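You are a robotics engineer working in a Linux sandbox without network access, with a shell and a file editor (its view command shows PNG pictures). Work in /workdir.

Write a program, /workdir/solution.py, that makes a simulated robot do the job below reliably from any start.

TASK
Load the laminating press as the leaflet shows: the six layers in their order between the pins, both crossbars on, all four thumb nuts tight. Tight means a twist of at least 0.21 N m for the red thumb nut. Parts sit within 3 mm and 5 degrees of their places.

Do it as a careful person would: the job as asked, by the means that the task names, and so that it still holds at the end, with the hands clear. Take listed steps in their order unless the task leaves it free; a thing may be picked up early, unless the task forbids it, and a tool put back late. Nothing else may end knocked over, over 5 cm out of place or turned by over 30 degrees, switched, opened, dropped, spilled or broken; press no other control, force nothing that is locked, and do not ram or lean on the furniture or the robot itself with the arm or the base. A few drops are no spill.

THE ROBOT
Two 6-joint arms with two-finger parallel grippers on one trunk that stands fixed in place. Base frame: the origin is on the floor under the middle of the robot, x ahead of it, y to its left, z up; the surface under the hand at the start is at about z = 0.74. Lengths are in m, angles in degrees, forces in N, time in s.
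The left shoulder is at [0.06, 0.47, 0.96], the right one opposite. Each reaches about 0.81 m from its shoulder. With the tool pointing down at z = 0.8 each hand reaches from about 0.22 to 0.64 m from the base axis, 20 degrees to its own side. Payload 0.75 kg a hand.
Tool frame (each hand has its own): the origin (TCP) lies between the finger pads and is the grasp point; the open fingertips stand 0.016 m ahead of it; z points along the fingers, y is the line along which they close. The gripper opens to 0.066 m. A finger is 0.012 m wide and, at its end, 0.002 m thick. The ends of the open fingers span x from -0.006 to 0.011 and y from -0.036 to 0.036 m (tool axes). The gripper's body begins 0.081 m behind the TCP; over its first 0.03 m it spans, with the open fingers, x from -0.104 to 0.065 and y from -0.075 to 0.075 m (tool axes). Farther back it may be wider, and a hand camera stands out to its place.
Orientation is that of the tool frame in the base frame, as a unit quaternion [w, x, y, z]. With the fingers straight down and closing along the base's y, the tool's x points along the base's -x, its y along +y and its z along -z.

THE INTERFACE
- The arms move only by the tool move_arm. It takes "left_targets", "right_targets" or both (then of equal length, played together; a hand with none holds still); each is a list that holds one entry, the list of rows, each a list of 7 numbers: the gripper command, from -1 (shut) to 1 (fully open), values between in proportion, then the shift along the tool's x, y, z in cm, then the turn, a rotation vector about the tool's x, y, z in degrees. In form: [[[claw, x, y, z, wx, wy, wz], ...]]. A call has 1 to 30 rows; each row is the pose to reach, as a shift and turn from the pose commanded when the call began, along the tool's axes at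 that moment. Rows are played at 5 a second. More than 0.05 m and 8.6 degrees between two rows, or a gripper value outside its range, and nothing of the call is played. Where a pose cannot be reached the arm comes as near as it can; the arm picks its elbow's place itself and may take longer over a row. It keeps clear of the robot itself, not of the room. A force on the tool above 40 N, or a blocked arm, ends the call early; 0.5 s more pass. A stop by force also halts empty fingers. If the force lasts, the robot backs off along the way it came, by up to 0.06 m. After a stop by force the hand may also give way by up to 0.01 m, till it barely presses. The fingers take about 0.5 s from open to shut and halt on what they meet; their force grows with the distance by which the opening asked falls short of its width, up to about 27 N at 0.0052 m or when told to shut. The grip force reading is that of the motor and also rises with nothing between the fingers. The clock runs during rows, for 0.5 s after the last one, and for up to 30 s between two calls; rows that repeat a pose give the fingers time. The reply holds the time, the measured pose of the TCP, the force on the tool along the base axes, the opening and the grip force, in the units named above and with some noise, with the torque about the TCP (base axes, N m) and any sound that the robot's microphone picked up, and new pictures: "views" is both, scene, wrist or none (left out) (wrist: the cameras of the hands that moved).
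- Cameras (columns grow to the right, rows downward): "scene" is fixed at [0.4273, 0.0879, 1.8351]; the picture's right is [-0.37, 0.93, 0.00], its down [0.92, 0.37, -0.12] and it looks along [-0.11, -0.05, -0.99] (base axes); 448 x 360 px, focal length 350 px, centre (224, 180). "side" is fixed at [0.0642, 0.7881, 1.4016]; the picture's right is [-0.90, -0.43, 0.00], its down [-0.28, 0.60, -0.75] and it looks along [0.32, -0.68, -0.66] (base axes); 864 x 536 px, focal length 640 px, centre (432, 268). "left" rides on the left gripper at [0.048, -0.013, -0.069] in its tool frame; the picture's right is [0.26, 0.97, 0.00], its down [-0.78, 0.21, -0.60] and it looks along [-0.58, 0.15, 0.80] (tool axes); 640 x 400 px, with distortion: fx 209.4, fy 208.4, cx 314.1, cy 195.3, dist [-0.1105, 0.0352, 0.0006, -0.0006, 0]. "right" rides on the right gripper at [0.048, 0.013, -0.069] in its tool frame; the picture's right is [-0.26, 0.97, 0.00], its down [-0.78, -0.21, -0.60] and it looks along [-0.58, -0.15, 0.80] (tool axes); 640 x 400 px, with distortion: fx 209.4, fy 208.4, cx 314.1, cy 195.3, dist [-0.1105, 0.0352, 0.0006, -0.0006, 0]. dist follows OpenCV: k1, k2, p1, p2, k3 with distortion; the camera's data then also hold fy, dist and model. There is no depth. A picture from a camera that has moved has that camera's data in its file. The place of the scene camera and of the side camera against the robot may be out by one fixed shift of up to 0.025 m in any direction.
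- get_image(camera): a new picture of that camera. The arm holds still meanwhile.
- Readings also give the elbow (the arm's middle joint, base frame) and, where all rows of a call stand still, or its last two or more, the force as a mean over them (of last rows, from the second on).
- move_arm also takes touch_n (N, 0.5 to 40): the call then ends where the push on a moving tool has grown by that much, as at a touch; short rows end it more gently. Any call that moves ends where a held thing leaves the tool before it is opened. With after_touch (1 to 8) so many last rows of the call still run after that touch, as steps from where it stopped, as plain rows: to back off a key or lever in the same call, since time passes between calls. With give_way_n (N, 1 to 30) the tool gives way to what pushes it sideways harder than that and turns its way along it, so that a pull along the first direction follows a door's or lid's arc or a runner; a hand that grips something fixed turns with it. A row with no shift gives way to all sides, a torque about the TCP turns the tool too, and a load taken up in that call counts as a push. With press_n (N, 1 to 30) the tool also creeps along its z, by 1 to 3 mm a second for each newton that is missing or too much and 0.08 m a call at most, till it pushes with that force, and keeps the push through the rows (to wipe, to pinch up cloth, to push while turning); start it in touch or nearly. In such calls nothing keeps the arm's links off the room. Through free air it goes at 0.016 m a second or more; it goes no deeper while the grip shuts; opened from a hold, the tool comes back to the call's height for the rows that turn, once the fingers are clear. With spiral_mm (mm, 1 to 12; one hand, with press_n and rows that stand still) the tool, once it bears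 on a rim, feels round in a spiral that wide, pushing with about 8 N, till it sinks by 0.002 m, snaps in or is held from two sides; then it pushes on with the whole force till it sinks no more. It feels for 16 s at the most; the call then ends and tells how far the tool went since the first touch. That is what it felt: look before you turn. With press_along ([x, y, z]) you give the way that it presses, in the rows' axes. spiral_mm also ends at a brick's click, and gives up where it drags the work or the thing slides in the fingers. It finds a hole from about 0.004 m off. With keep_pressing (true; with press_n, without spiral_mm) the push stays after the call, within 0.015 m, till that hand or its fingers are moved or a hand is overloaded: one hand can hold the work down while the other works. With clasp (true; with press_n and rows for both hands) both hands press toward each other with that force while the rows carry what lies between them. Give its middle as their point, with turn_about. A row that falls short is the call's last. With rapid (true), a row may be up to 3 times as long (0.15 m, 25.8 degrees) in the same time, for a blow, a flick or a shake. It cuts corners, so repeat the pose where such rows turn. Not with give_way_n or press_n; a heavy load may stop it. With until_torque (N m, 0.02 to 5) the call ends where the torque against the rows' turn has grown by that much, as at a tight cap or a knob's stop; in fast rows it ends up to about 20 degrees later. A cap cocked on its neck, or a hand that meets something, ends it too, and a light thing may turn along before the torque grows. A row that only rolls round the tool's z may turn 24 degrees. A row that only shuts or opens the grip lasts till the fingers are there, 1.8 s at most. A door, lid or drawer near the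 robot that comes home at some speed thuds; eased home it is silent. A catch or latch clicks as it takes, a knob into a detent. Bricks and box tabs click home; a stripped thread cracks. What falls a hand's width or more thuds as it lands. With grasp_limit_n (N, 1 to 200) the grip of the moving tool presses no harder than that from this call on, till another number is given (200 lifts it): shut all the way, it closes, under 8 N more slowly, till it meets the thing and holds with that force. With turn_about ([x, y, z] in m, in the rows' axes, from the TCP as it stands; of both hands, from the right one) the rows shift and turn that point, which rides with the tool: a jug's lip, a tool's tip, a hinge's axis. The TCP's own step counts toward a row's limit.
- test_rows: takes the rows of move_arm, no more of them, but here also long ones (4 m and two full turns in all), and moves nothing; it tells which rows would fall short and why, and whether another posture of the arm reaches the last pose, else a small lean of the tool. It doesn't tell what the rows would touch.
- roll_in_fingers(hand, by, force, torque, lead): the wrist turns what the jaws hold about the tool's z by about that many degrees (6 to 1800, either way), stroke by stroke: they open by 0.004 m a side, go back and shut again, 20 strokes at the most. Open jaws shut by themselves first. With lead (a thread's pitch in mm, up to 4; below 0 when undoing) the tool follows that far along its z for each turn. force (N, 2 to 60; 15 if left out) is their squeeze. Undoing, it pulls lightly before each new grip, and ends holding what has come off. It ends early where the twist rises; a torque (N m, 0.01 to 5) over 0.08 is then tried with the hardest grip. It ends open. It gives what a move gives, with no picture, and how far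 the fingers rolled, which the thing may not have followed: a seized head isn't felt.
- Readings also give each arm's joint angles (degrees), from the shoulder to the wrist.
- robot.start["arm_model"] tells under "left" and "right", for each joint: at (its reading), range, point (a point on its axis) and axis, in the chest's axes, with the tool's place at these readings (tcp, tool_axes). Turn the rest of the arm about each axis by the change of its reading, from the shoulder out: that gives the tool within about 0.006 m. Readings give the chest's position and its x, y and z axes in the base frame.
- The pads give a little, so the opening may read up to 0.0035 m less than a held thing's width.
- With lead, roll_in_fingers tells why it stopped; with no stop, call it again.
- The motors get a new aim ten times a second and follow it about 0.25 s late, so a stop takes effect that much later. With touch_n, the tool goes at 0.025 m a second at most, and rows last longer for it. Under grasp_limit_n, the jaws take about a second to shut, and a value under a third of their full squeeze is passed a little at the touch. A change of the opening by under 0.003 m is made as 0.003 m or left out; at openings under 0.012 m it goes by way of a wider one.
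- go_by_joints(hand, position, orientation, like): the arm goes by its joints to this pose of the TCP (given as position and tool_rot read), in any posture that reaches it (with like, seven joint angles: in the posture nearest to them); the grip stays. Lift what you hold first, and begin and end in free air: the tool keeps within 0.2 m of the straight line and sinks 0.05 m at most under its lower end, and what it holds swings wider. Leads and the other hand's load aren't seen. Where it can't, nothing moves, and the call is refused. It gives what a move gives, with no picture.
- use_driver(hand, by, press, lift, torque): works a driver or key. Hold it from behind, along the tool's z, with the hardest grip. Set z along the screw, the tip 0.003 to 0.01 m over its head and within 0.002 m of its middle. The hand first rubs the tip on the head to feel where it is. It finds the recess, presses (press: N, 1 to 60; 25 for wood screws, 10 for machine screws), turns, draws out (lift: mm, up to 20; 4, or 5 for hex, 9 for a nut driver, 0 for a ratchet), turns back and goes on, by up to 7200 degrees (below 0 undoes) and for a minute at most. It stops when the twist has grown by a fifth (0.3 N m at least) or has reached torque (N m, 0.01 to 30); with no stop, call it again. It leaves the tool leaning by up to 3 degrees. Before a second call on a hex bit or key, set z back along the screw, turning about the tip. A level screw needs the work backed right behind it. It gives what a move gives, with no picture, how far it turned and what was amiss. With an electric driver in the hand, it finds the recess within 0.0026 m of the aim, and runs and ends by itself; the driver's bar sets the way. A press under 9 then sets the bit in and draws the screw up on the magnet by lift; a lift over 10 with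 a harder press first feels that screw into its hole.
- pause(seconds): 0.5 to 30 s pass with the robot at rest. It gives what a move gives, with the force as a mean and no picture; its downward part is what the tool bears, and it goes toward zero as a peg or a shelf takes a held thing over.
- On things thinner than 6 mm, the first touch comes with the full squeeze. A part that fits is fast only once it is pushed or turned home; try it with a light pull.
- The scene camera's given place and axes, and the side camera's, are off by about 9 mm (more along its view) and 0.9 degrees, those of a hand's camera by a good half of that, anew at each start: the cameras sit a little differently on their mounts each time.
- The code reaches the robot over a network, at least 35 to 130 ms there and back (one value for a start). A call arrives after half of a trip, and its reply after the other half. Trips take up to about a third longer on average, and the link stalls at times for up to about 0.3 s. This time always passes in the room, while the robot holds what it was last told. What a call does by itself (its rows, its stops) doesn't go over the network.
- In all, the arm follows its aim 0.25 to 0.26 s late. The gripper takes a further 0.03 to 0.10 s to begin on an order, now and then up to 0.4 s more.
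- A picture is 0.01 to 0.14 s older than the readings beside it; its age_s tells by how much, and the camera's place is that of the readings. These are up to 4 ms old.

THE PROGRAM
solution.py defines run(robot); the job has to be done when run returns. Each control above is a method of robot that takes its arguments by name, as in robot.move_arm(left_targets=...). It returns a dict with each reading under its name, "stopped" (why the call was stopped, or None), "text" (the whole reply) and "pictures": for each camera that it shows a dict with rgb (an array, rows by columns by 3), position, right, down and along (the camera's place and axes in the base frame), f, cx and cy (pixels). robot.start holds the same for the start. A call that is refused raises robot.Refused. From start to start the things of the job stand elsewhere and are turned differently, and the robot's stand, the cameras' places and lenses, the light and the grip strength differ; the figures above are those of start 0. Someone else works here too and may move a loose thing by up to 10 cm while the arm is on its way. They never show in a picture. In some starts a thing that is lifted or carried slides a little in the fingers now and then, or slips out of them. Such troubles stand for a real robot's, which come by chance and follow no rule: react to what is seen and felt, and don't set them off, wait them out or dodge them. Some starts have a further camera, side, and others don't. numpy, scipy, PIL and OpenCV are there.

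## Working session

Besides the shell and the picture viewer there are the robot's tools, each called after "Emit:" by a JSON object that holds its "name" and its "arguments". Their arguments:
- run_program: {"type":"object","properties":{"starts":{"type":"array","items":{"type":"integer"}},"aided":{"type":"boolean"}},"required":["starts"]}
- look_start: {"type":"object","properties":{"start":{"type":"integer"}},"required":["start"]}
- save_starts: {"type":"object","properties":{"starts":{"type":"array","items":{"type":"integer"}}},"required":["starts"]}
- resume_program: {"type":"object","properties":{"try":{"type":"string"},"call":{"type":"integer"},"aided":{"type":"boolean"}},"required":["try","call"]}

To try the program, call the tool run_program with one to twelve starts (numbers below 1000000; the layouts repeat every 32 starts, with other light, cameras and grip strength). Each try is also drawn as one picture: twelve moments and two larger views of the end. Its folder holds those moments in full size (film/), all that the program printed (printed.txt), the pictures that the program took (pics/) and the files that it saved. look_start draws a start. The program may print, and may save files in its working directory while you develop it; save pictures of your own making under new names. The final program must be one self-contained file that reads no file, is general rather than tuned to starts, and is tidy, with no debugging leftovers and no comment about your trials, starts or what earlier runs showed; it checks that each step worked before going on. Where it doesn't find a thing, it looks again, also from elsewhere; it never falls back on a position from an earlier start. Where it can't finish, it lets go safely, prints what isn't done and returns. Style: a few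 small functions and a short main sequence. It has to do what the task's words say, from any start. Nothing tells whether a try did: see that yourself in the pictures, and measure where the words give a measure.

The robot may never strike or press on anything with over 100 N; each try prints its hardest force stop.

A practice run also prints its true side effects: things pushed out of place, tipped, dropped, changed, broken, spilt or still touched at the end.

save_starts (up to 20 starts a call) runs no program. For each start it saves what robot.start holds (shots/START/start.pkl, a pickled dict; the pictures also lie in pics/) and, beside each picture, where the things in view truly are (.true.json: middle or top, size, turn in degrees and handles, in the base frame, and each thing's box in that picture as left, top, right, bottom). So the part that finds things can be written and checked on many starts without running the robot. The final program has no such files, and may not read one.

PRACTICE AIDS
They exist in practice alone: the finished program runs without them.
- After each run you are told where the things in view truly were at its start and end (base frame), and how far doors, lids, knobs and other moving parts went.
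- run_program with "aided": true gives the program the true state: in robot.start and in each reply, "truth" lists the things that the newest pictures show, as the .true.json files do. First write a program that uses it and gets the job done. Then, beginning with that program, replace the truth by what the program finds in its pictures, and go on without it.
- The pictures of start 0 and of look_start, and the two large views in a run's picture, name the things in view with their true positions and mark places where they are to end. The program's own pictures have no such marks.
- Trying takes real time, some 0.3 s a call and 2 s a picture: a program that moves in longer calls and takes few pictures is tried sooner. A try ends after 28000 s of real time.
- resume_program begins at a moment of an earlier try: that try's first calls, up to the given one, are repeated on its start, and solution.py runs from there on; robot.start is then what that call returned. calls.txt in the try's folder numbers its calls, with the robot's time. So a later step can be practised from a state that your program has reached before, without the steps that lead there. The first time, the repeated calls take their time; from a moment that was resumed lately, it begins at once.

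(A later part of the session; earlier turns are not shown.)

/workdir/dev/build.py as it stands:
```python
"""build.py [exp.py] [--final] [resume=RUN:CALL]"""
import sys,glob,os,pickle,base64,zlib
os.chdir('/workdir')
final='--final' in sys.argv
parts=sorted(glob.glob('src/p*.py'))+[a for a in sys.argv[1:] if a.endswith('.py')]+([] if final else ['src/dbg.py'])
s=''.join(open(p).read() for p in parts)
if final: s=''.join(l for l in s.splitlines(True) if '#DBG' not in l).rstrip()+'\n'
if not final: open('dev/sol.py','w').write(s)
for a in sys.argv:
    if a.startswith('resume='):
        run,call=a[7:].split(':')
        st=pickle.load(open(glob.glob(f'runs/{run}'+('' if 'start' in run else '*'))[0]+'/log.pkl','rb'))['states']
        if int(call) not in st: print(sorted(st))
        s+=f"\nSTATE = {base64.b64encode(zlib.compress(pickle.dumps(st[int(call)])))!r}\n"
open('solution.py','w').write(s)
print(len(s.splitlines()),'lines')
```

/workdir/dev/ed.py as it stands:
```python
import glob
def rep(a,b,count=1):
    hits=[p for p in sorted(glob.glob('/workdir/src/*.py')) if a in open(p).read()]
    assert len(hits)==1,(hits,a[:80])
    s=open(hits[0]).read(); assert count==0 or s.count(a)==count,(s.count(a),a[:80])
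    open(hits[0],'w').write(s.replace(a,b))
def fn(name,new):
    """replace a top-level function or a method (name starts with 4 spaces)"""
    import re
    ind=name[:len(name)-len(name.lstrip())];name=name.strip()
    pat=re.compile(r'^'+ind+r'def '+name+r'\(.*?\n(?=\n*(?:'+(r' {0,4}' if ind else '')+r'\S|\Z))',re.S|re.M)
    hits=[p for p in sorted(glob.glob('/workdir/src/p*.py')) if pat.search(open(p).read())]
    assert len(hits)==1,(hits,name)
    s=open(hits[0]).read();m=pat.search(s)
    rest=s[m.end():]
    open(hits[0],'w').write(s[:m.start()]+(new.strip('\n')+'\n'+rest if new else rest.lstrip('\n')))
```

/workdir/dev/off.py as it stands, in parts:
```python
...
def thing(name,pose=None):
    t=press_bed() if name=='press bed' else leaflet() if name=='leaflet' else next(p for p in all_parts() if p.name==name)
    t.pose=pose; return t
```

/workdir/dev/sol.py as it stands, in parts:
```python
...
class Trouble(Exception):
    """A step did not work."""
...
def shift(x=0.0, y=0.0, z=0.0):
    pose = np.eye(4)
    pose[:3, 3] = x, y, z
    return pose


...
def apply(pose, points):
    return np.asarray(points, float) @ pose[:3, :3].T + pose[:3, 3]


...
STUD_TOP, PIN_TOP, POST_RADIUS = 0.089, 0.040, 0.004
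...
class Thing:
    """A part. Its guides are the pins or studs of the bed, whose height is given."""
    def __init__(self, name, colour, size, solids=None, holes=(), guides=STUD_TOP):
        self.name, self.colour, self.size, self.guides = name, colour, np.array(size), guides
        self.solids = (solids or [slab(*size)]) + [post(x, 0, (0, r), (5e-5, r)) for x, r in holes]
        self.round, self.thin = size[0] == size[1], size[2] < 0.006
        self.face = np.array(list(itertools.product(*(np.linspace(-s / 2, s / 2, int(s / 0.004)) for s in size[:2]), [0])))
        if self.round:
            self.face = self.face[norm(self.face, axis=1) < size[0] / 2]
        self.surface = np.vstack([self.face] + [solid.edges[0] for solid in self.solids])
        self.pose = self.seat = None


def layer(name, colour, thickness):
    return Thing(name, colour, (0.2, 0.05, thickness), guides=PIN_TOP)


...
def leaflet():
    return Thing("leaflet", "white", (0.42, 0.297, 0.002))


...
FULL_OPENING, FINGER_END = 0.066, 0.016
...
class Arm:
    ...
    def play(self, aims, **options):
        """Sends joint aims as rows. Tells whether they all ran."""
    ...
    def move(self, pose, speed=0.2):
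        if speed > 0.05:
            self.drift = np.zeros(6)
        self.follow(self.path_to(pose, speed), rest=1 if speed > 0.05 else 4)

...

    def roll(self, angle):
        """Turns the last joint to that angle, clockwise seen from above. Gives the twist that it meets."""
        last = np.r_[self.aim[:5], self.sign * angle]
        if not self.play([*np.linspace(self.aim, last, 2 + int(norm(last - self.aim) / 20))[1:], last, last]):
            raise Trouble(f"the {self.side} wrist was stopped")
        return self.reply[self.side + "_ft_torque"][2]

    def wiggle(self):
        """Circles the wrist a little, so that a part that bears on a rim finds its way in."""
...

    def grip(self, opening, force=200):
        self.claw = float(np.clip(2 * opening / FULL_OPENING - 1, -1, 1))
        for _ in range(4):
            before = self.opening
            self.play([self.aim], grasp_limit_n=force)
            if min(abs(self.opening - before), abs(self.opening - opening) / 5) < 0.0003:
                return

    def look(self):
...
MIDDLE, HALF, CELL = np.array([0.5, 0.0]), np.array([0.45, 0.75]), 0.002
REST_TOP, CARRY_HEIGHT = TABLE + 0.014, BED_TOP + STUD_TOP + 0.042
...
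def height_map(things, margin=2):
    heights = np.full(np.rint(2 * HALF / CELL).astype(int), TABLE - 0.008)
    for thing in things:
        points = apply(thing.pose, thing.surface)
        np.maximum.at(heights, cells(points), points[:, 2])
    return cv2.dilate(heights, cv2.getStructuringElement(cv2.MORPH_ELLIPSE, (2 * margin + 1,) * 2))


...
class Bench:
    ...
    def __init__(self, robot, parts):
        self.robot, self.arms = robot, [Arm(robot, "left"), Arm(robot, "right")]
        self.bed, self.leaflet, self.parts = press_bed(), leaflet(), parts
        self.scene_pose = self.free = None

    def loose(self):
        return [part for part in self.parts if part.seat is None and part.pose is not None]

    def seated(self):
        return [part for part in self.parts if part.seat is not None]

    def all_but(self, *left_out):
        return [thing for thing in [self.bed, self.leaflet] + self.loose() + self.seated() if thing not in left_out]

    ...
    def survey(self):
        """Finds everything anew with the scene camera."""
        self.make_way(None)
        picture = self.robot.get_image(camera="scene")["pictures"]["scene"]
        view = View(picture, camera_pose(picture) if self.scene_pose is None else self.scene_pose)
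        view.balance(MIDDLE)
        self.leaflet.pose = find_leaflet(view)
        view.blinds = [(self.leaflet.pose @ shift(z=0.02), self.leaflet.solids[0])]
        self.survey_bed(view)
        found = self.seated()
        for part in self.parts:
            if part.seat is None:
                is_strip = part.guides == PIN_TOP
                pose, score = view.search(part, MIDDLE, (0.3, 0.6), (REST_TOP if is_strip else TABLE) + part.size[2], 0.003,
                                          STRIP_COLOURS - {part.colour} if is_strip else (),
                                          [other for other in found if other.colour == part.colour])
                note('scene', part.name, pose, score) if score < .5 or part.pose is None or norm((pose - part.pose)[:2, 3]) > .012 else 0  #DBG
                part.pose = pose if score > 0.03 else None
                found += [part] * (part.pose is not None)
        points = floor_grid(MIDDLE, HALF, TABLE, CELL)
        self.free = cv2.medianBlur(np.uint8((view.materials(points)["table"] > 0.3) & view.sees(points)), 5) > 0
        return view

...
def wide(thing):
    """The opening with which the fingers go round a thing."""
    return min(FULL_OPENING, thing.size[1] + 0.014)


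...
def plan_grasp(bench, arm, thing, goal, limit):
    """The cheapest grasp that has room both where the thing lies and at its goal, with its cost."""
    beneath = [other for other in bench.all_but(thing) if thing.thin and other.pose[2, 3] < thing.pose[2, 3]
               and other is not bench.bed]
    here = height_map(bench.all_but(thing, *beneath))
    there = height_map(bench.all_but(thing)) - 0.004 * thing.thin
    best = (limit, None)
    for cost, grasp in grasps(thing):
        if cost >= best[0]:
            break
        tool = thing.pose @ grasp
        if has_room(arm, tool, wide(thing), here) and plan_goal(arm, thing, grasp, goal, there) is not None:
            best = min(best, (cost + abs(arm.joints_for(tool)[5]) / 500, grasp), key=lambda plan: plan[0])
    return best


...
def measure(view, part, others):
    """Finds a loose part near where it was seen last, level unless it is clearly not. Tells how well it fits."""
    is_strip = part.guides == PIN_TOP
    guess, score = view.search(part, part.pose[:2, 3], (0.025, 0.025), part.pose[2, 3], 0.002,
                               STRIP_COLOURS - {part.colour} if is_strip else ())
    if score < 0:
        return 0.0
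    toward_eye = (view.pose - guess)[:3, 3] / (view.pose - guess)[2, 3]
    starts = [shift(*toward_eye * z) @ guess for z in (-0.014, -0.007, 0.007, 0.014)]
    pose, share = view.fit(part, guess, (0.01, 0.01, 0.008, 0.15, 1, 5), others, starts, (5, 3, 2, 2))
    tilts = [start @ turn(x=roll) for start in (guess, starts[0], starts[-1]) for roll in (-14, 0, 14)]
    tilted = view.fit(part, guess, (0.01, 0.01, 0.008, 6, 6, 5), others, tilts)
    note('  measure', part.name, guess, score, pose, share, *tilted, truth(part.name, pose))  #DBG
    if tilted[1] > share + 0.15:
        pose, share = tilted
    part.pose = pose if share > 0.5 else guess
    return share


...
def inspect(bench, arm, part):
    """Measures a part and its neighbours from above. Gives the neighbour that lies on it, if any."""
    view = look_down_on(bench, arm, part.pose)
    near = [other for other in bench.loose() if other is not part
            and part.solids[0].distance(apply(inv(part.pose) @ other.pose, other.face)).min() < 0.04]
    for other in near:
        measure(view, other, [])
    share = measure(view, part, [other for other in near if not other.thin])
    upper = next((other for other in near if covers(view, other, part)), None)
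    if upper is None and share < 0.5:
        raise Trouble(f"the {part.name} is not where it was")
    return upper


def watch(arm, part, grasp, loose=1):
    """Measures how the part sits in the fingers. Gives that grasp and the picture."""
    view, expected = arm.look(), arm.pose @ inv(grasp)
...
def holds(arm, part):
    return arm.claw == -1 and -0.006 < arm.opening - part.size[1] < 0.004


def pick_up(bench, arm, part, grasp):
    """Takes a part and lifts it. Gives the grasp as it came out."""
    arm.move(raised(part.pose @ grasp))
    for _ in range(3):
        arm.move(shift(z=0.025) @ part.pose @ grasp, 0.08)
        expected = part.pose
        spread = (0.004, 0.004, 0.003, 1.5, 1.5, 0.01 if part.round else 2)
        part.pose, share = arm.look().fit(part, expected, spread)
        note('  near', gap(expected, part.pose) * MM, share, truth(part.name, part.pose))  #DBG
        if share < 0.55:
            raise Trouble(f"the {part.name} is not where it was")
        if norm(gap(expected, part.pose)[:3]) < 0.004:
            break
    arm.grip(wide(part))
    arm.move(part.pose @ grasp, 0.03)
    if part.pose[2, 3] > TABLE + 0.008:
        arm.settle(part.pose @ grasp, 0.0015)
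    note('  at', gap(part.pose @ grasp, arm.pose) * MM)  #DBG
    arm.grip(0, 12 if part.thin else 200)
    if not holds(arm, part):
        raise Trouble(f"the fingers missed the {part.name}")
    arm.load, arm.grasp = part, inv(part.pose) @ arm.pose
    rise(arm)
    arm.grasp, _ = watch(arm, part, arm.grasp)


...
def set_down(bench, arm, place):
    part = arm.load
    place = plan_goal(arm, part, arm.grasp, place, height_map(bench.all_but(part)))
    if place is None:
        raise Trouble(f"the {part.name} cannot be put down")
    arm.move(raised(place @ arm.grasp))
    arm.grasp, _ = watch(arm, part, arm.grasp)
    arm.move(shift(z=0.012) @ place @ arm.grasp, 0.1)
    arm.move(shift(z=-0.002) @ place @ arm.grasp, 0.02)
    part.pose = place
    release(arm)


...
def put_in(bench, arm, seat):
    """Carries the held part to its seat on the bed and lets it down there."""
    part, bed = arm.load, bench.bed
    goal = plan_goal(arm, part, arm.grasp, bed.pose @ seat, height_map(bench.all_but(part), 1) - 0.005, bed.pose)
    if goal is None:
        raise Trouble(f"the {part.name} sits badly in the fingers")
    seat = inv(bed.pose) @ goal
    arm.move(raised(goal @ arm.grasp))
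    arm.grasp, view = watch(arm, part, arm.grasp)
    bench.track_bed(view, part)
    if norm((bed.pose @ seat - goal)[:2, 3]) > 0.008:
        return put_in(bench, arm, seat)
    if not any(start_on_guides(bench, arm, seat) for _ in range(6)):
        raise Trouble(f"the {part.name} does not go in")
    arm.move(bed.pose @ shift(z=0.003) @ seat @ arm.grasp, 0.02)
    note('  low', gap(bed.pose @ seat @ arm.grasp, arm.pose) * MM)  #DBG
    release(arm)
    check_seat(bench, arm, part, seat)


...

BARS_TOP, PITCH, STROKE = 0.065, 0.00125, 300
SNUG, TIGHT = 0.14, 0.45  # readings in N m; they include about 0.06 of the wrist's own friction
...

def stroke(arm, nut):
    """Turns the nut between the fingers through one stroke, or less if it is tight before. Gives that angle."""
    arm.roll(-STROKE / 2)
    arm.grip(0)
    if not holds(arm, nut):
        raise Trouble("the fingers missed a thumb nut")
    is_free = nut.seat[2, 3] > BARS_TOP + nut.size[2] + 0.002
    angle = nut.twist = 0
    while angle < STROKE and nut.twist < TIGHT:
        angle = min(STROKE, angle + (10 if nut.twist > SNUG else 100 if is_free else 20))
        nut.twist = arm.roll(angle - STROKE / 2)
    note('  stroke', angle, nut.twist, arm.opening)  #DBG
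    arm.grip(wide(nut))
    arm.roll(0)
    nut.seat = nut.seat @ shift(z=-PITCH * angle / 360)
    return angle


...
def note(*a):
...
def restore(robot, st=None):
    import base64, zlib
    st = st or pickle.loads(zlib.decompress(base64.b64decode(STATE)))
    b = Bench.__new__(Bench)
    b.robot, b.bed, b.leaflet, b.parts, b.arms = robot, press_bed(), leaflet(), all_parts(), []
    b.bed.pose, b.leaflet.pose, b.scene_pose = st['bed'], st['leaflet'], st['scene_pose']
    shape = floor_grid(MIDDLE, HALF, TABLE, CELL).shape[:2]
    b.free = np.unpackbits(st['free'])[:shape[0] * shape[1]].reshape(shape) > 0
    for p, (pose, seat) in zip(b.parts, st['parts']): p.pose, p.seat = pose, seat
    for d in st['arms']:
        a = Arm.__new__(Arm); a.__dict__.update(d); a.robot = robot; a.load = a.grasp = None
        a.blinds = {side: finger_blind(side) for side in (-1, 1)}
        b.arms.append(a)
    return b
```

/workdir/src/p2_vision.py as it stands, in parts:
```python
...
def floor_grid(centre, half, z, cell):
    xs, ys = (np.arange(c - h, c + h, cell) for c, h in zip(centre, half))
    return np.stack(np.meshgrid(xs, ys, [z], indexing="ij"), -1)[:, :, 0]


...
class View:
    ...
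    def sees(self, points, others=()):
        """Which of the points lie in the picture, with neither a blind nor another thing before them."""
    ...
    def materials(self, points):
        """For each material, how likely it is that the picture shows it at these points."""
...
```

```bash
cd /workdir
cat > dev/t.py <<'EOF'
from ed import *
rep("- 0.004 * thing.thin","- 0.007 * thing.thin")
rep("height_map(bench.all_but(part), 1) - 0.005, bed.pose)","height_map(bench.all_but(part), 1) - 0.01, bed.pose)")
rep("    if score < 0:\n        return 0.0","    if score < 0.03:\n        return 0.0")
rep("    part.pose = pose if share > 0.5 else guess\n","    if share > 0.5:\n        part.pose = pose\n")
rep('''        self.scene_pose = self.free = None
''','''        self.rails = Thing("rests", "tan", (0.01, 0.01, 0.01))
        self.rails.pose = np.eye(4)
        self.scene_pose = self.free = None
''')
rep("[self.bed, self.leaflet] + self.loose()","[self.bed, self.leaflet, self.rails] + self.loose()")
rep("    b.bed.pose, b.leaflet.pose, b.scene_pose =","    b.rails = Thing('rests', 'tan', (0.01, 0.01, 0.01)); b.rails.pose = np.eye(4)\n    b.bed.pose, b.leaflet.pose, b.scene_pose =")
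rep('''    beneath = [other for other in bench.all_but(thing) if thing.thin and other.pose[2, 3] < thing.pose[2, 3]
               and other is not bench.bed]
''','''    beneath = [other for other in bench.loose() if thing.thin and other.pose[2, 3] < thing.pose[2, 3]]
''')
rep('''        raise Trouble(f"the {part.name} is not where it was")
    return upper
''','''        raise Trouble(f"the {part.name} is not where it was")
    points = floor_grid(part.pose[:2, 3], (0.12, 0.12), REST_TOP - 0.005, CELL)
    beside = (abs(apply(inv(part.pose), points)[..., :2]) > part.size[:2] / 2 + 0.004).any(-1)
    bench.rails.surface = points[beside & view.sees(points, [part]) & (view.materials(points)["tan"] > 0.6)]
    return upper
''')
rep('''    arm.move(part.pose @ grasp, 0.03)
''','''    arm.move(part.pose @ grasp, 0.01)
''')
rep('''    arm.move(shift(z=0.012) @ place @ arm.grasp, 0.1)
    arm.move(shift(z=-0.002) @ place @ arm.grasp, 0.02)
''','''    arm.move(shift(z=0.016) @ place @ arm.grasp, 0.1)
    arm.move(shift(z=0.002 if part.thin else -0.002) @ place @ arm.grasp, 0.01)
''')
rep("    arm.move(bed.pose @ shift(z=0.003) @ seat @ arm.grasp, 0.02)","    arm.move(bed.pose @ shift(z=0.005 if part.thin else 0.003) @ seat @ arm.grasp, 0.02)")
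rep('''        found = self.seated()
''','''        layers = [part for part in self.seated() if part.guides == PIN_TOP]
        found = [part for part in self.seated() if all(part.seat[2, 3] >= layer.seat[2, 3] for layer in layers)]
''')
fn('    roll','''
    def roll(self, angle):
        """Turns the last joint to that angle, clockwise seen from above. Gives the twist that it meets."""
        last = np.r_[self.aim[:5], self.sign * angle]
        if not self.play([*np.linspace(self.aim, last, 2 + int(norm(last - self.aim) / 23))[1:], last], until_torque=0.6):
            raise Trouble(f"the {self.side} wrist was stopped")
        return self.reply[self.side + "_ft_torque"][2]
''')
fn('    grip','''
    def grip(self, opening, force=200):
        self.claw = float(np.clip(2 * opening / FULL_OPENING - 1, -1, 1))
        for _ in range(3):
            self.play([self.aim] * (1 if opening else 2), grasp_limit_n=force)
            if abs(self.opening - opening) < 0.003 or self.reply[self.side + "_gripper_force"] > 6:
                return
''')
rep("0.065, 0.00125, 300","0.065, 0.00125, 320")
fn('stroke','''
def stroke(arm, nut):
    """Turns the nut between the fingers through one stroke, or less if it is tight before. Gives that angle."""
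    arm.roll(-STROKE / 2)
    arm.grip(0)
    if not holds(arm, nut):
        raise Trouble("the fingers missed a thumb nut")
    angle = nut.twist = 0
    while angle < STROKE and nut.twist < TIGHT:
        angle = min(STROKE, angle + (10 if nut.twist > SNUG else max(20, (FREE_WAY - nut.turned - angle) / 2)))
        nut.twist = arm.roll(angle - STROKE / 2)
    note('  stroke', angle, nut.twist, arm.opening)  #DBG
    arm.grip(wide(nut))
    nut.turned += angle
    nut.seat = nut.seat @ shift(z=-PITCH * angle / 360)
    return angle
''')
rep("BARS_TOP, PITCH, STROKE = 0.065, 0.00125, 320","BARS_TOP, PITCH, FREE_WAY, STROKE = 0.065, 0.00125, 2200, 320")
rep("        self.pose = self.seat = None\n","        self.pose = self.seat = None\n        self.turned = self.twist = 0.0\n")
EOF
python3 dev/t.py && python3 dev/build.py
```

```text
1368 lines
```

Emit:
{"name": "run_program", "arguments": {"starts": [1,2,4,5,6,7,8,9,10,11,12,13], "aided": true}}

```text
start 1: the program ran to its end; ended at 835 s after 304 calls; force stops 0; side effects: none; picture: runs/022_start1/film.png
truly, at the start (base frame, m): press bed middle [0.441, 0.056, 0.8], turned -178.0 degrees; cork pad middle [0.519, 0.265, 0.756], turned -105.0 degrees; green backing strip middle [0.361, -0.165, 0.755], turned -90.0 degrees; plywood core middle [0.47, 0.359, 0.76], turned -100.0 degrees; white laminate strip middle [0.364, 0.305, 0.755], turned -105.0 degrees; cork pad middle [0.526, -0.165, 0.756], turned -90.0 degrees; black caul middle [0.413, -0.161, 0.763], turned -90.0 degrees; beech crossbar middle [0.679, 0.166, 0.749], turned -87.0 degrees; beech crossbar middle [0.613, 0.15, 0.749], turned -93.0 degrees; red thumb nut middle [0.678, 0.363, 0.749], turned -63.0 degrees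; red thumb nut middle [0.608, 0.343, 0.749], turned -104.0 degrees; red thumb nut middle [0.615, -0.077, 0.749], turned 126.0 degrees; red thumb nut middle [0.529, -0.305, 0.749], turned 89.0 degrees; batten rest middle [0.441, 0.285, 0.747], turned -105.0 degrees; batten rest middle [0.446, -0.165, 0.747], turned -90.0 degrees; leaflet middle [0.829, 0.173, 0.873], turned -92.0 degrees
truly, at the end (base frame, m): press bed middle [0.386, 0.017, 0.798], turned -175.0 degrees; cork pad middle [0.387, 0.017, 0.771], turned 5.0 degrees; green backing strip middle [0.361, -0.165, 0.755], turned -90.0 degrees; plywood core middle [0.47, 0.359, 0.76], turned -100.0 degrees; white laminate strip middle [0.364, 0.305, 0.755], turned -105.0 degrees; cork pad middle [0.526, -0.165, 0.756], turned -90.0 degrees; black caul middle [0.413, -0.161, 0.763], turned -90.0 degrees; beech crossbar middle [0.679, 0.166, 0.749], turned -87.0 degrees; beech crossbar middle [0.613, 0.15, 0.749], turned -93.0 degrees; red thumb nut middle [0.678, 0.363, 0.749], turned -63.0 degrees; red thumb nut middle [0.608, 0.343, 0.749], turned -104.0 degrees; red thumb nut middle [0.615, -0.077, 0.749], turned 126.0 degrees; red thumb nut middle [0.529, -0.305, 0.749], turned 89.0 degrees; batten rest middle [0.446, -0.165, 0.747], turned -90.0 degrees
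TROUBLE 173 the green backing strip cannot be gripped
TROUBLE 268 the green backing strip cannot be gripped
TROUBLE 277 the green backing strip cannot be gripped
TROUBLE 286 the green backing strip cannot be gripped
TROUBLE 295 the green backing strip cannot be gripped
TROUBLE 304 the green backing strip cannot be gripped
<run_path>.Trouble: the green backing strip cannot be gripped

start 2: the program ran to its end; ended at 964 s after 389 calls; force stops 0; side effects: none; picture: runs/022_start2/film.png
truly, at the start (base frame, m): press bed middle [0.429, -0.03, 0.8], turned -82.0 degrees; cork pad middle [0.477, 0.235, 0.756], turned -90.0 degrees; green backing strip middle [0.327, -0.365, 0.755], turned -81.0 degrees; plywood core middle [0.315, 0.314, 0.763], turned -64.0 degrees; white laminate strip middle [0.317, 0.234, 0.755], turned -90.0 degrees; cork pad middle [0.49, -0.339, 0.756], turned -81.0 degrees; black caul middle [0.37, -0.327, 0.764], turned 74.0 degrees; beech crossbar middle [0.603, 0.034, 0.749], turned -105.0 degrees; beech crossbar middle [0.612, -0.121, 0.749], turned -108.0 degrees; red thumb nut middle [0.691, 0.283, 0.749], turned 111.0 degrees; red thumb nut middle [0.56, 0.288, 0.749], turned -54.0 degrees; red thumb nut middle [0.619, -0.243, 0.749], turned -119.0 degrees; red thumb nut middle [0.679, -0.249, 0.749], turned -100.0 degrees; batten rest middle [0.397, 0.234, 0.747], turned -90.0 degrees; batten rest middle [0.411, -0.352, 0.747], turned -81.0 degrees
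truly, at the end (base frame, m): press bed middle [0.363, -0.014, 0.8], turned -64.0 degrees; cork pad middle [0.364, -0.015, 0.796], turned -63.0 degrees; green backing strip middle [0.364, -0.014, 0.776], turned -64.0 degrees; plywood core middle [0.363, -0.014, 0.784], turned -64.0 degrees; white laminate strip middle [0.364, -0.014, 0.793], turned -64.0 degrees; cork pad middle [0.364, -0.014, 0.772], turned -64.0 degrees; black caul middle [0.364, -0.014, 0.807], turned 116.0 degrees; beech crossbar middle [0.603, 0.034, 0.749], turned -105.0 degrees; beech crossbar middle [0.387, -0.064, 0.825], turned -153.0 degrees; red thumb nut middle [0.691, 0.283, 0.749], turned 111.0 degrees; red thumb nut middle [0.56, 0.288, 0.749], turned -54.0 degrees; red thumb nut middle [0.619, -0.243, 0.749], turned -119.0 degrees; red thumb nut middle [0.679, -0.249, 0.749], turned -100.0 degrees; leaflet middle [0.777, 0.011, 0.873], turned -86.0 degrees; batten rest middle [0.397, 0.234, 0.747], turned -90.0 degrees
TROUBLE 97 the right arm was stopped on its way
TROUBLE 200 the left arm was stopped on its way
TROUBLE 344 the crossbar cannot be gripped
TROUBLE 353 the crossbar cannot be gripped
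TROUBLE 362 the crossbar cannot be gripped
TROUBLE 371 the crossbar cannot be gripped
TROUBLE 380 the crossbar cannot be gripped
TROUBLE 389 the crossbar cannot be gripped
<run_path>.Trouble: the crossbar cannot be gripped

start 4: the program ran to its end; ended at 899 s after 334 calls; force stops 0; side effects: none; picture: runs/022_start4/film.png
truly, at the start (base frame, m): press bed middle [0.356, -0.141, 0.8], turned 178.0 degrees; cork pad middle [0.422, 0.266, 0.756], turned -65.0 degrees; green backing strip middle [0.278, -0.366, 0.755], turned -93.0 degrees; plywood core middle [0.296, 0.025, 0.747], turned -7.0 degrees; white laminate strip middle [0.278, 0.198, 0.755], turned -65.0 degrees; cork pad middle [0.443, -0.375, 0.756], turned -93.0 degrees; black caul middle [0.258, -0.345, 0.765], turned -97.0 degrees; beech crossbar middle [0.546, 0.003, 0.749], turned -90.0 degrees; beech crossbar middle [0.536, -0.203, 0.749], turned -89.0 degrees; red thumb nut middle [0.554, 0.256, 0.749], turned -163.0 degrees; red thumb nut middle [0.462, 0.059, 0.749], turned -163.0 degrees; red thumb nut middle [0.637, -0.322, 0.749], turned 55.0 degrees; red thumb nut middle [0.587, -0.434, 0.749], turned -30.0 degrees; batten rest middle [0.35, 0.232, 0.747], turned -65.0 degrees; batten rest middle [0.363, -0.371, 0.747], turned -93.0 degrees; leaflet middle [0.681, -0.063, 0.873], turned -92.0 degrees
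truly, at the end (base frame, m): press bed middle [0.306, -0.085, 0.8], turned 173.0 degrees; cork pad middle [0.422, 0.266, 0.756], turned -65.0 degrees; green backing strip middle [0.307, -0.085, 0.776], turned 173.0 degrees; plywood core middle [0.296, 0.025, 0.747], turned -7.0 degrees; white laminate strip middle [0.278, 0.198, 0.755], turned -65.0 degrees; cork pad middle [0.306, -0.085, 0.772], turned 173.0 degrees; black caul middle [0.326, -0.534, 0.749], turned 179.0 degrees; beech crossbar middle [0.546, 0.003, 0.749], turned -90.0 degrees; beech crossbar middle [0.536, -0.203, 0.749], turned -89.0 degrees; red thumb nut middle [0.554, 0.256, 0.749], turned -163.0 degrees; red thumb nut middle [0.462, 0.059, 0.749], turned -163.0 degrees; red thumb nut middle [0.637, -0.322, 0.749], turned 55.0 degrees; red thumb nut middle [0.587, -0.434, 0.749], turned -30.0 degrees; batten rest middle [0.35, 0.232, 0.747], turned -65.0 degrees; leaflet middle [0.681, -0.063, 0.873], turned -92.0 degrees
TROUBLE 90 the green backing strip cannot be gripped
TROUBLE 207 the plywood core cannot be gripped
TROUBLE 298 the plywood core cannot be gripped
TROUBLE 307 the plywood core cannot be gripped
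TROUBLE 316 the plywood core cannot be gripped
TROUBLE 325 the plywood core cannot be gripped
TROUBLE 334 the plywood core cannot be gripped
<run_path>.Trouble: the plywood core cannot be gripped

start 5: the program ran to its end; ended at 246 s after 78 calls; force stops 0; side effects: none; picture: runs/022_start5/film.png
truly, at the start (base frame, m): press bed middle [0.356, -0.015, 0.8], turned -89.0 degrees; cork pad middle [0.416, 0.304, 0.756], turned -91.0 degrees; green backing strip middle [0.271, -0.286, 0.755], turned -88.0 degrees; plywood core middle [0.33, 0.272, 0.761], turned 76.0 degrees; white laminate strip middle [0.257, 0.308, 0.755], turned -91.0 degrees; cork pad middle [0.436, -0.281, 0.756], turned -88.0 degrees; black caul middle [0.287, -0.36, 0.765], turned -112.0 degrees; beech crossbar middle [0.479, 0.089, 0.749], turned -83.0 degrees; beech crossbar middle [0.557, -0.083, 0.749], turned -82.0 degrees; red thumb nut middle [0.631, 0.316, 0.749], turned -123.0 degrees; red thumb nut middle [0.6, 0.124, 0.749], turned -84.0 degrees; red thumb nut middle [0.566, -0.191, 0.749], turned -113.0 degrees; red thumb nut middle [0.549, -0.384, 0.749], turned 129.0 degrees; batten rest middle [0.356, -0.284, 0.747], turned -88.0 degrees; batten rest middle [0.337, 0.306, 0.747], turned -91.0 degrees
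truly, at the end (base frame, m): press bed middle [0.356, -0.015, 0.8], turned -89.0 degrees; cork pad middle [0.416, 0.304, 0.756], turned -91.0 degrees; green backing strip middle [0.271, -0.286, 0.755], turned -88.0 degrees; plywood core middle [0.33, 0.272, 0.761], turned 76.0 degrees; white laminate strip middle [0.257, 0.308, 0.755], turned -91.0 degrees; cork pad middle [0.436, -0.281, 0.756], turned -88.0 degrees; black caul middle [0.287, -0.36, 0.765], turned -112.0 degrees; beech crossbar middle [0.479, 0.089, 0.749], turned -83.0 degrees; beech crossbar middle [0.557, -0.083, 0.749], turned -82.0 degrees; red thumb nut middle [0.631, 0.316, 0.749], turned -123.0 degrees; red thumb nut middle [0.6, 0.124, 0.749], turned -84.0 degrees; red thumb nut middle [0.566, -0.191, 0.749], turned -113.0 degrees; red thumb nut middle [0.549, -0.384, 0.749], turned 129.0 degrees; batten rest middle [0.337, 0.306, 0.747], turned -91.0 degrees
TROUBLE 43 the cork pad cannot be gripped
TROUBLE 50 the cork pad cannot be gripped
TROUBLE 57 the cork pad cannot be gripped
TROUBLE 64 the cork pad cannot be gripped
TROUBLE 71 the cork pad cannot be gripped
TROUBLE 78 the cork pad cannot be gripped
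<run_path>.Trouble: the cork pad cannot be gripped

start 6: the program ran to its end; ended at 1891 s after 856 calls; force stops 0; side effects: none; picture: runs/022_start6/film.png
truly, at the start (base frame, m): press bed middle [0.398, 0.039, 0.8], turned 174.0 degrees; cork pad middle [0.46, 0.269, 0.756], turned -91.0 degrees; green backing strip middle [0.314, -0.301, 0.755], turned -104.0 degrees; plywood core middle [0.321, 0.26, 0.763], turned 64.0 degrees; white laminate strip middle [0.3, 0.272, 0.755], turned -91.0 degrees; cork pad middle [0.475, -0.34, 0.756], turned -104.0 degrees; black caul middle [0.338, -0.343, 0.765], turned 93.0 degrees; beech crossbar middle [0.58, 0.098, 0.749], turned -95.0 degrees; beech crossbar middle [0.509, -0.135, 0.749], turned -89.0 degrees; red thumb nut middle [0.595, 0.328, 0.749], turned -97.0 degrees; red thumb nut middle [0.555, 0.255, 0.749], turned -11.0 degrees; red thumb nut middle [0.563, -0.148, 0.749], turned -171.0 degrees; red thumb nut middle [0.676, -0.259, 0.749], turned 73.0 degrees; batten rest middle [0.397, -0.321, 0.747], turned -104.0 degrees; batten rest middle [0.38, 0.271, 0.747], turned -91.0 degrees
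truly, at the end (base frame, m): press bed middle [0.369, -0.001, 0.8], turned -178.0 degrees; cork pad middle [0.368, -0.001, 0.796], turned 2.0 degrees; green backing strip middle [0.369, 0.0, 0.776], turned -178.0 degrees; plywood core middle [0.368, -0.001, 0.784], turned -178.0 degrees; white laminate strip middle [0.369, -0.001, 0.793], turned 2.0 degrees; cork pad middle [0.369, -0.001, 0.772], turned -178.0 degrees; black caul middle [0.369, -0.001, 0.808], turned 2.0 degrees; beech crossbar middle [0.423, 0.002, 0.826], turned 92.0 degrees; beech crossbar middle [0.315, -0.002, 0.826], turned -88.0 degrees; red thumb nut middle [0.422, 0.051, 0.844], turned -53.0 degrees; red thumb nut middle [0.312, 0.047, 0.844], turned 111.0 degrees; red thumb nut middle [0.315, -0.053, 0.844], turned 2.0 degrees; red thumb nut middle [0.425, -0.049, 0.844], turned 135.0 degrees
TROUBLE 332 the press bed is not where it was
DONE

start 7: the program ran to its end; ended at 889 s after 346 calls; force stops 0; side effects: none; picture: runs/022_start7/film.png
truly, at the start (base frame, m): press bed middle [0.399, -0.076, 0.8], turned 177.0 degrees; cork pad middle [0.474, 0.305, 0.756], turned -95.0 degrees; green backing strip middle [0.303, -0.283, 0.755], turned -90.0 degrees; plywood core middle [0.278, 0.18, 0.757], turned 77.0 degrees; white laminate strip middle [0.315, 0.319, 0.761], turned -95.0 degrees; cork pad middle [0.468, -0.284, 0.756], turned -90.0 degrees; black caul middle [0.318, -0.285, 0.765], turned -135.0 degrees; beech crossbar middle [0.605, 0.027, 0.749], turned -81.0 degrees; beech crossbar middle [0.574, -0.146, 0.749], turned 94.0 degrees; red thumb nut middle [0.584, 0.265, 0.749], turned -142.0 degrees; red thumb nut middle [0.515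, 0.16, 0.749], turned -90.0 degrees; red thumb nut middle [0.655, -0.217, 0.749], turned 72.0 degrees; red thumb nut middle [0.679, -0.308, 0.749], turned 167.0 degrees; batten rest middle [0.394, 0.312, 0.747], turned -95.0 degrees; batten rest middle [0.388, -0.284, 0.747], turned -90.0 degrees; leaflet middle [0.745, 0.036, 0.873], turned -90.0 degrees
truly, at the end (base frame, m): press bed middle [0.354, -0.013, 0.8], turned 177.0 degrees; cork pad middle [0.354, -0.014, 0.772], turned -3.0 degrees; green backing strip middle [0.353, -0.014, 0.776], turned 177.0 degrees; plywood core middle [0.354, -0.013, 0.784], turned 177.0 degrees; white laminate strip middle [0.381, 0.102, 0.741], turned 4.0 degrees; cork pad middle [0.469, -0.283, 0.756], turned -90.0 degrees; black caul middle [0.367, -0.442, 0.749], turned -180.0 degrees; beech crossbar middle [0.605, 0.027, 0.749], turned -81.0 degrees; beech crossbar middle [0.574, -0.146, 0.749], turned 94.0 degrees; red thumb nut middle [0.584, 0.265, 0.749], turned -142.0 degrees; red thumb nut middle [0.515, 0.16, 0.749], turned -90.0 degrees; red thumb nut middle [0.655, -0.217, 0.749], turned 72.0 degrees; red thumb nut middle [0.679, -0.308, 0.749], turned 167.0 degrees; batten rest middle [0.394, 0.312, 0.747], turned -95.0 degrees; leaflet middle [0.745, 0.036, 0.873], turned -90.0 degrees; batten rest middle [0.389, -0.282, 0.747], turned -90.0 degrees
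TROUBLE 120 the cork pad cannot be gripped
TROUBLE 301 the left arm was stopped on its way
TROUBLE 310 the white laminate strip cannot be gripped
TROUBLE 319 the white laminate strip cannot be gripped
TROUBLE 328 the white laminate strip cannot be gripped
TROUBLE 337 the white laminate strip cannot be gripped
TROUBLE 346 the white laminate strip cannot be gripped
<run_path>.Trouble: the white laminate strip cannot be gripped

start 8: the program ran to its end; ended at 335 s after 109 calls; force stops 0; side effects: none; picture: runs/022_start8/film.png
truly, at the start (base frame, m): press bed middle [0.391, -0.003, 0.8], turned -82.0 degrees; cork pad middle [0.478, 0.324, 0.756], turned -78.0 degrees; green backing strip middle [0.304, -0.312, 0.755], turned -88.0 degrees; plywood core middle [0.335, 0.299, 0.763], turned -122.0 degrees; white laminate strip middle [0.321, 0.291, 0.755], turned -78.0 degrees; cork pad middle [0.469, -0.306, 0.756], turned -88.0 degrees; black caul middle [0.356, -0.338, 0.764], turned -58.0 degrees; beech crossbar middle [0.542, 0.093, 0.749], turned 112.0 degrees; beech crossbar middle [0.555, -0.1, 0.749], turned -116.0 degrees; red thumb nut middle [0.639, 0.25, 0.749], turned 160.0 degrees; red thumb nut middle [0.617, 0.187, 0.749], turned -75.0 degrees; red thumb nut middle [0.614, -0.244, 0.749], turned 32.0 degrees; red thumb nut middle [0.563, -0.338, 0.749], turned 136.0 degrees; batten rest middle [0.389, -0.309, 0.747], turned -88.0 degrees; batten rest middle [0.399, 0.308, 0.747], turned -78.0 degrees
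truly, at the end (base frame, m): press bed middle [0.353, -0.003, 0.8], turned -68.0 degrees; cork pad middle [0.475, 0.327, 0.756], turned -78.0 degrees; green backing strip middle [0.304, -0.312, 0.755], turned -88.0 degrees; plywood core middle [0.335, 0.299, 0.763], turned -122.0 degrees; white laminate strip middle [0.321, 0.291, 0.755], turned -78.0 degrees; cork pad middle [0.469, -0.306, 0.756], turned -88.0 degrees; black caul middle [0.356, -0.338, 0.764], turned -58.0 degrees; beech crossbar middle [0.542, 0.093, 0.749], turned 112.0 degrees; beech crossbar middle [0.555, -0.1, 0.749], turned -116.0 degrees; red thumb nut middle [0.639, 0.25, 0.749], turned 160.0 degrees; red thumb nut middle [0.617, 0.187, 0.749], turned -75.0 degrees; red thumb nut middle [0.614, -0.244, 0.749], turned 32.0 degrees; red thumb nut middle [0.563, -0.338, 0.749], turned 136.0 degrees; batten rest middle [0.399, 0.308, 0.747], turned -78.0 degrees
TROUBLE 64 the cork pad cannot be gripped
TROUBLE 71 the cork pad cannot be gripped
TROUBLE 78 the cork pad cannot be gripped
TROUBLE 85 the cork pad cannot be gripped
TROUBLE 98 the left arm was stopped on its way
TROUBLE 109 the cork pad cannot be gripped
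<run_path>.Trouble: the cork pad cannot be gripped

start 9: the program ran to its end; ended at 1842 s after 823 calls; force stops 0; side effects: none; picture: runs/022_start9/film.png
truly, at the start (base frame, m): press bed middle [0.4, 0.124, 0.8], turned -93.0 degrees; cork pad middle [0.499, 0.434, 0.756], turned -90.0 degrees; green backing strip middle [0.32, -0.231, 0.755], turned -68.0 degrees; plywood core middle [0.402, 0.457, 0.762], turned 79.0 degrees; white laminate strip middle [0.339, 0.433, 0.755], turned -90.0 degrees; cork pad middle [0.473, -0.171, 0.756], turned -68.0 degrees; black caul middle [0.361, -0.204, 0.764], turned 108.0 degrees; beech crossbar middle [0.587, 0.163, 0.749], turned -87.0 degrees; beech crossbar middle [0.531, 0.058, 0.749], turned -94.0 degrees; red thumb nut middle [0.685, 0.305, 0.749], turned -50.0 degrees; red thumb nut middle [0.571, 0.306, 0.749], turned -69.0 degrees; red thumb nut middle [0.593, -0.003, 0.749], turned -122.0 degrees; red thumb nut middle [0.594, -0.089, 0.749], turned 101.0 degrees; batten rest middle [0.399, -0.2, 0.747], turned -68.0 degrees; batten rest middle [0.419, 0.433, 0.747], turned -90.0 degrees
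truly, at the end (base frame, m): press bed middle [0.3, 0.036, 0.8], turned -89.0 degrees; cork pad middle [0.3, 0.035, 0.772], turned -89.0 degrees; green backing strip middle [0.301, 0.036, 0.776], turned -89.0 degrees; plywood core middle [0.301, 0.036, 0.784], turned -89.0 degrees; white laminate strip middle [0.3, 0.036, 0.793], turned -89.0 degrees; cork pad middle [0.3, 0.036, 0.796], turned -89.0 degrees; black caul middle [0.3, 0.035, 0.808], turned 91.0 degrees; beech crossbar middle [0.299, 0.09, 0.826], turned -179.0 degrees; beech crossbar middle [0.302, -0.018, 0.826], turned 1.0 degrees; red thumb nut middle [0.349, 0.092, 0.843], turned -74.0 degrees; red thumb nut middle [0.249, 0.09, 0.844], turned 52.0 degrees; red thumb nut middle [0.351, -0.018, 0.843], turned 141.0 degrees; red thumb nut middle [0.251, -0.02, 0.844], turned -70.0 degrees
TROUBLE 173 the green backing strip cannot be gripped
DONE

start 10: the program ran to its end; ended at 483 s after 176 calls; force stops 0; side effects: none; picture: runs/022_start10/film.png
truly, at the start (base frame, m): press bed middle [0.401, 0.07, 0.8], turned 80.0 degrees; cork pad middle [0.526, 0.355, 0.756], turned -91.0 degrees; green backing strip middle [0.359, -0.259, 0.755], turned -79.0 degrees; plywood core middle [0.394, 0.361, 0.763], turned -129.0 degrees; white laminate strip middle [0.366, 0.357, 0.755], turned -91.0 degrees; cork pad middle [0.521, -0.228, 0.756], turned -79.0 degrees; black caul middle [0.415, -0.261, 0.764], turned -107.0 degrees; beech crossbar middle [0.544, 0.117, 0.749], turned -96.0 degrees; beech crossbar middle [0.574, -0.039, 0.749], turned -112.0 degrees; red thumb nut middle [0.693, 0.375, 0.749], turned -63.0 degrees; red thumb nut middle [0.678, 0.289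, 0.749], turned 3.0 degrees; red thumb nut middle [0.667, -0.102, 0.749], turned -82.0 degrees; red thumb nut middle [0.641, -0.2, 0.749], turned -102.0 degrees; batten rest middle [0.442, -0.243, 0.747], turned -79.0 degrees; batten rest middle [0.446, 0.356, 0.747], turned -91.0 degrees
truly, at the end (base frame, m): press bed middle [0.355, 0.0, 0.8], turned 89.0 degrees; cork pad middle [0.618, 0.446, 0.742], turned -89.0 degrees; green backing strip middle [0.359, -0.259, 0.755], turned -79.0 degrees; plywood core middle [0.394, 0.361, 0.763], turned -129.0 degrees; white laminate strip middle [0.366, 0.357, 0.755], turned -91.0 degrees; cork pad middle [0.521, -0.228, 0.756], turned -79.0 degrees; black caul middle [0.415, -0.261, 0.764], turned -107.0 degrees; beech crossbar middle [0.544, 0.117, 0.749], turned -96.0 degrees; beech crossbar middle [0.574, -0.039, 0.749], turned -112.0 degrees; red thumb nut middle [0.693, 0.375, 0.749], turned -63.0 degrees; red thumb nut middle [0.678, 0.289, 0.749], turned 3.0 degrees; red thumb nut middle [0.667, -0.102, 0.749], turned -82.0 degrees; red thumb nut middle [0.641, -0.2, 0.749], turned -102.0 degrees; batten rest middle [0.442, -0.243, 0.747], turned -79.0 degrees; leaflet middle [0.838, -0.026, 0.873], turned -97.0 degrees
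TROUBLE 44 the cork pad cannot be gripped
TROUBLE 53 the cork pad cannot be gripped
TROUBLE 89 the left arm was stopped on its way
TROUBLE 158 the cork pad cannot be gripped
TROUBLE 167 the cork pad cannot be gripped
TROUBLE 176 the cork pad cannot be gripped
<run_path>.Trouble: the cork pad cannot be gripped

start 11: the program ran to its end; ended at 606 s after 239 calls; force stops 0; side effects: none; picture: runs/022_start11/film.png
truly, at the start (base frame, m): press bed middle [0.437, 0.001, 0.8], turned -104.0 degrees; cork pad middle [0.471, 0.274, 0.756], turned -90.0 degrees; green backing strip middle [0.314, -0.301, 0.755], turned -100.0 degrees; plywood core middle [0.311, 0.358, 0.763], turned 101.0 degrees; white laminate strip middle [0.311, 0.273, 0.755], turned -90.0 degrees; cork pad middle [0.477, -0.329, 0.756], turned -100.0 degrees; black caul middle [0.309, -0.355, 0.765], turned -134.0 degrees; beech crossbar middle [0.603, 0.072, 0.749], turned -87.0 degrees; beech crossbar middle [0.597, -0.086, 0.749], turned -92.0 degrees; red thumb nut middle [0.615, 0.259, 0.749], turned -97.0 degrees; red thumb nut middle [0.615, 0.181, 0.749], turned -80.0 degrees; red thumb nut middle [0.594, -0.234, 0.749], turned -76.0 degrees; red thumb nut middle [0.594, -0.384, 0.749], turned 126.0 degrees; batten rest middle [0.391, 0.273, 0.747], turned -90.0 degrees; batten rest middle [0.398, -0.315, 0.747], turned -100.0 degrees
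truly, at the end (base frame, m): press bed middle [0.368, 0.001, 0.8], turned -116.0 degrees; cork pad middle [0.471, 0.274, 0.756], turned -90.0 degrees; green backing strip middle [0.368, 0.001, 0.776], turned -116.0 degrees; plywood core middle [0.368, 0.001, 0.784], turned 64.0 degrees; white laminate strip middle [0.367, 0.001, 0.793], turned -116.0 degrees; cork pad middle [0.368, 0.001, 0.772], turned -116.0 degrees; black caul middle [0.467, -0.496, 0.749], turned 150.0 degrees; beech crossbar middle [0.603, 0.072, 0.749], turned -87.0 degrees; beech crossbar middle [0.597, -0.086, 0.749], turned -92.0 degrees; red thumb nut middle [0.615, 0.259, 0.749], turned -97.0 degrees; red thumb nut middle [0.615, 0.181, 0.749], turned -80.0 degrees; red thumb nut middle [0.594, -0.234, 0.749], turned -76.0 degrees; red thumb nut middle [0.594, -0.384, 0.749], turned 126.0 degrees; batten rest middle [0.391, 0.273, 0.747], turned -90.0 degrees
TROUBLE 204 the cork pad cannot be gripped
TROUBLE 211 the cork pad cannot be gripped
TROUBLE 218 the cork pad cannot be gripped
TROUBLE 225 the cork pad cannot be gripped
TROUBLE 232 the cork pad cannot be gripped
TROUBLE 239 the cork pad cannot be gripped
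<run_path>.Trouble: the cork pad cannot be gripped

start 12: the program ran to its end; ended at 714 s after 282 calls; force stops 0; side effects: none; picture: runs/022_start12/film.png
truly, at the start (base frame, m): press bed middle [0.393, -0.017, 0.8], turned -99.0 degrees; cork pad middle [0.478, 0.3, 0.756], turned -79.0 degrees; green backing strip middle [0.311, -0.316, 0.755], turned -91.0 degrees; plywood core middle [0.351, 0.334, 0.763], turned -54.0 degrees; white laminate strip middle [0.321, 0.268, 0.755], turned -79.0 degrees; cork pad middle [0.476, -0.32, 0.756], turned -91.0 degrees; black caul middle [0.36, -0.344, 0.764], turned -67.0 degrees; beech crossbar middle [0.626, 0.062, 0.749], turned -94.0 degrees; beech crossbar middle [0.551, -0.014, 0.749], turned 112.0 degrees; red thumb nut middle [0.652, 0.282, 0.749], turned 12.0 degrees; red thumb nut middle [0.576, 0.257, 0.749], turned -67.0 degrees; red thumb nut middle [0.575, -0.129, 0.749], turned -129.0 degrees; red thumb nut middle [0.621, -0.299, 0.749], turned 86.0 degrees; batten rest middle [0.399, 0.284, 0.747], turned -79.0 degrees; batten rest middle [0.396, -0.318, 0.747], turned -91.0 degrees
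truly, at the end (base frame, m): press bed middle [0.359, -0.001, 0.8], turned -103.0 degrees; cork pad middle [0.358, -0.001, 0.796], turned -103.0 degrees; green backing strip middle [0.359, -0.002, 0.776], turned -102.0 degrees; plywood core middle [0.359, -0.002, 0.784], turned 77.0 degrees; white laminate strip middle [0.359, -0.002, 0.793], turned -102.0 degrees; cork pad middle [0.359, -0.002, 0.772], turned -103.0 degrees; black caul middle [0.489, -0.498, 0.749], turned -1.0 degrees; beech crossbar middle [0.626, 0.062, 0.749], turned -94.0 degrees; beech crossbar middle [0.551, -0.014, 0.749], turned 112.0 degrees; red thumb nut middle [0.652, 0.282, 0.749], turned 12.0 degrees; red thumb nut middle [0.576, 0.257, 0.749], turned -67.0 degrees; red thumb nut middle [0.575, -0.129, 0.749], turned -129.0 degrees; red thumb nut middle [0.621, -0.299, 0.749], turned 86.0 degrees
TROUBLE 40 the cork pad cannot be gripped
TROUBLE 274 no black caul is in sight
TROUBLE 278 no black caul is in sight
TROUBLE 279 no black caul is in sight
TROUBLE 280 no black caul is in sight
TROUBLE 281 no black caul is in sight
TROUBLE 282 no black caul is in sight
<run_path>.Trouble: no black caul is in sight

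start 13: the program ran to its end; ended at 2175 s after 985 calls; force stops 0; side effects: none; picture: runs/022_start13/film.png
truly, at the start (base frame, m): press bed middle [0.408, -0.024, 0.8], turned -95.0 degrees; cork pad middle [0.426, 0.256, 0.756], turned -91.0 degrees; green backing strip middle [0.269, -0.29, 0.755], turned -102.0 degrees; plywood core middle [0.244, -0.001, 0.747], turned 88.0 degrees; white laminate strip middle [0.266, 0.257, 0.755], turned -91.0 degrees; cork pad middle [0.43, -0.325, 0.756], turned -102.0 degrees; black caul middle [0.288, -0.326, 0.765], turned -106.0 degrees; beech crossbar middle [0.576, -0.016, 0.749], turned -91.0 degrees; beech crossbar middle [0.527, -0.123, 0.749], turned -93.0 degrees; red thumb nut middle [0.621, 0.26, 0.749], turned 95.0 degrees; red thumb nut middle [0.558, 0.161, 0.749], turned -102.0 degrees; red thumb nut middle [0.517, -0.25, 0.749], turned -86.0 degrees; red thumb nut middle [0.551, -0.342, 0.749], turned 108.0 degrees; batten rest middle [0.352, -0.308, 0.747], turned -102.0 degrees; batten rest middle [0.346, 0.256, 0.747], turned -91.0 degrees; leaflet middle [0.731, -0.093, 0.873], turned -84.0 degrees
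truly, at the end (base frame, m): press bed middle [0.326, 0.005, 0.8], turned -116.0 degrees; cork pad middle [0.326, 0.005, 0.796], turned -116.0 degrees; green backing strip middle [0.325, 0.004, 0.776], turned -116.0 degrees; plywood core middle [0.326, 0.005, 0.784], turned 64.0 degrees; white laminate strip middle [0.326, 0.004, 0.793], turned -116.0 degrees; cork pad middle [0.325, 0.004, 0.772], turned -116.0 degrees; black caul middle [0.326, 0.004, 0.808], turned -116.0 degrees; beech crossbar middle [0.349, 0.054, 0.826], turned 154.0 degrees; beech crossbar middle [0.302, -0.045, 0.826], turned 154.0 degrees; red thumb nut middle [0.395, 0.032, 0.844], turned 50.0 degrees; red thumb nut middle [0.305, 0.076, 0.844], turned -99.0 degrees; red thumb nut middle [0.346, -0.067, 0.844], turned 140.0 degrees; red thumb nut middle [0.257, -0.023, 0.844], turned -92.0 degrees
TROUBLE 286 the crossbar is not where it was
TROUBLE 335 the crossbar sits badly in the fingers
TROUBLE 447 the crossbar does not go in
TROUBLE 943 the left wrist was stopped
DONE
```

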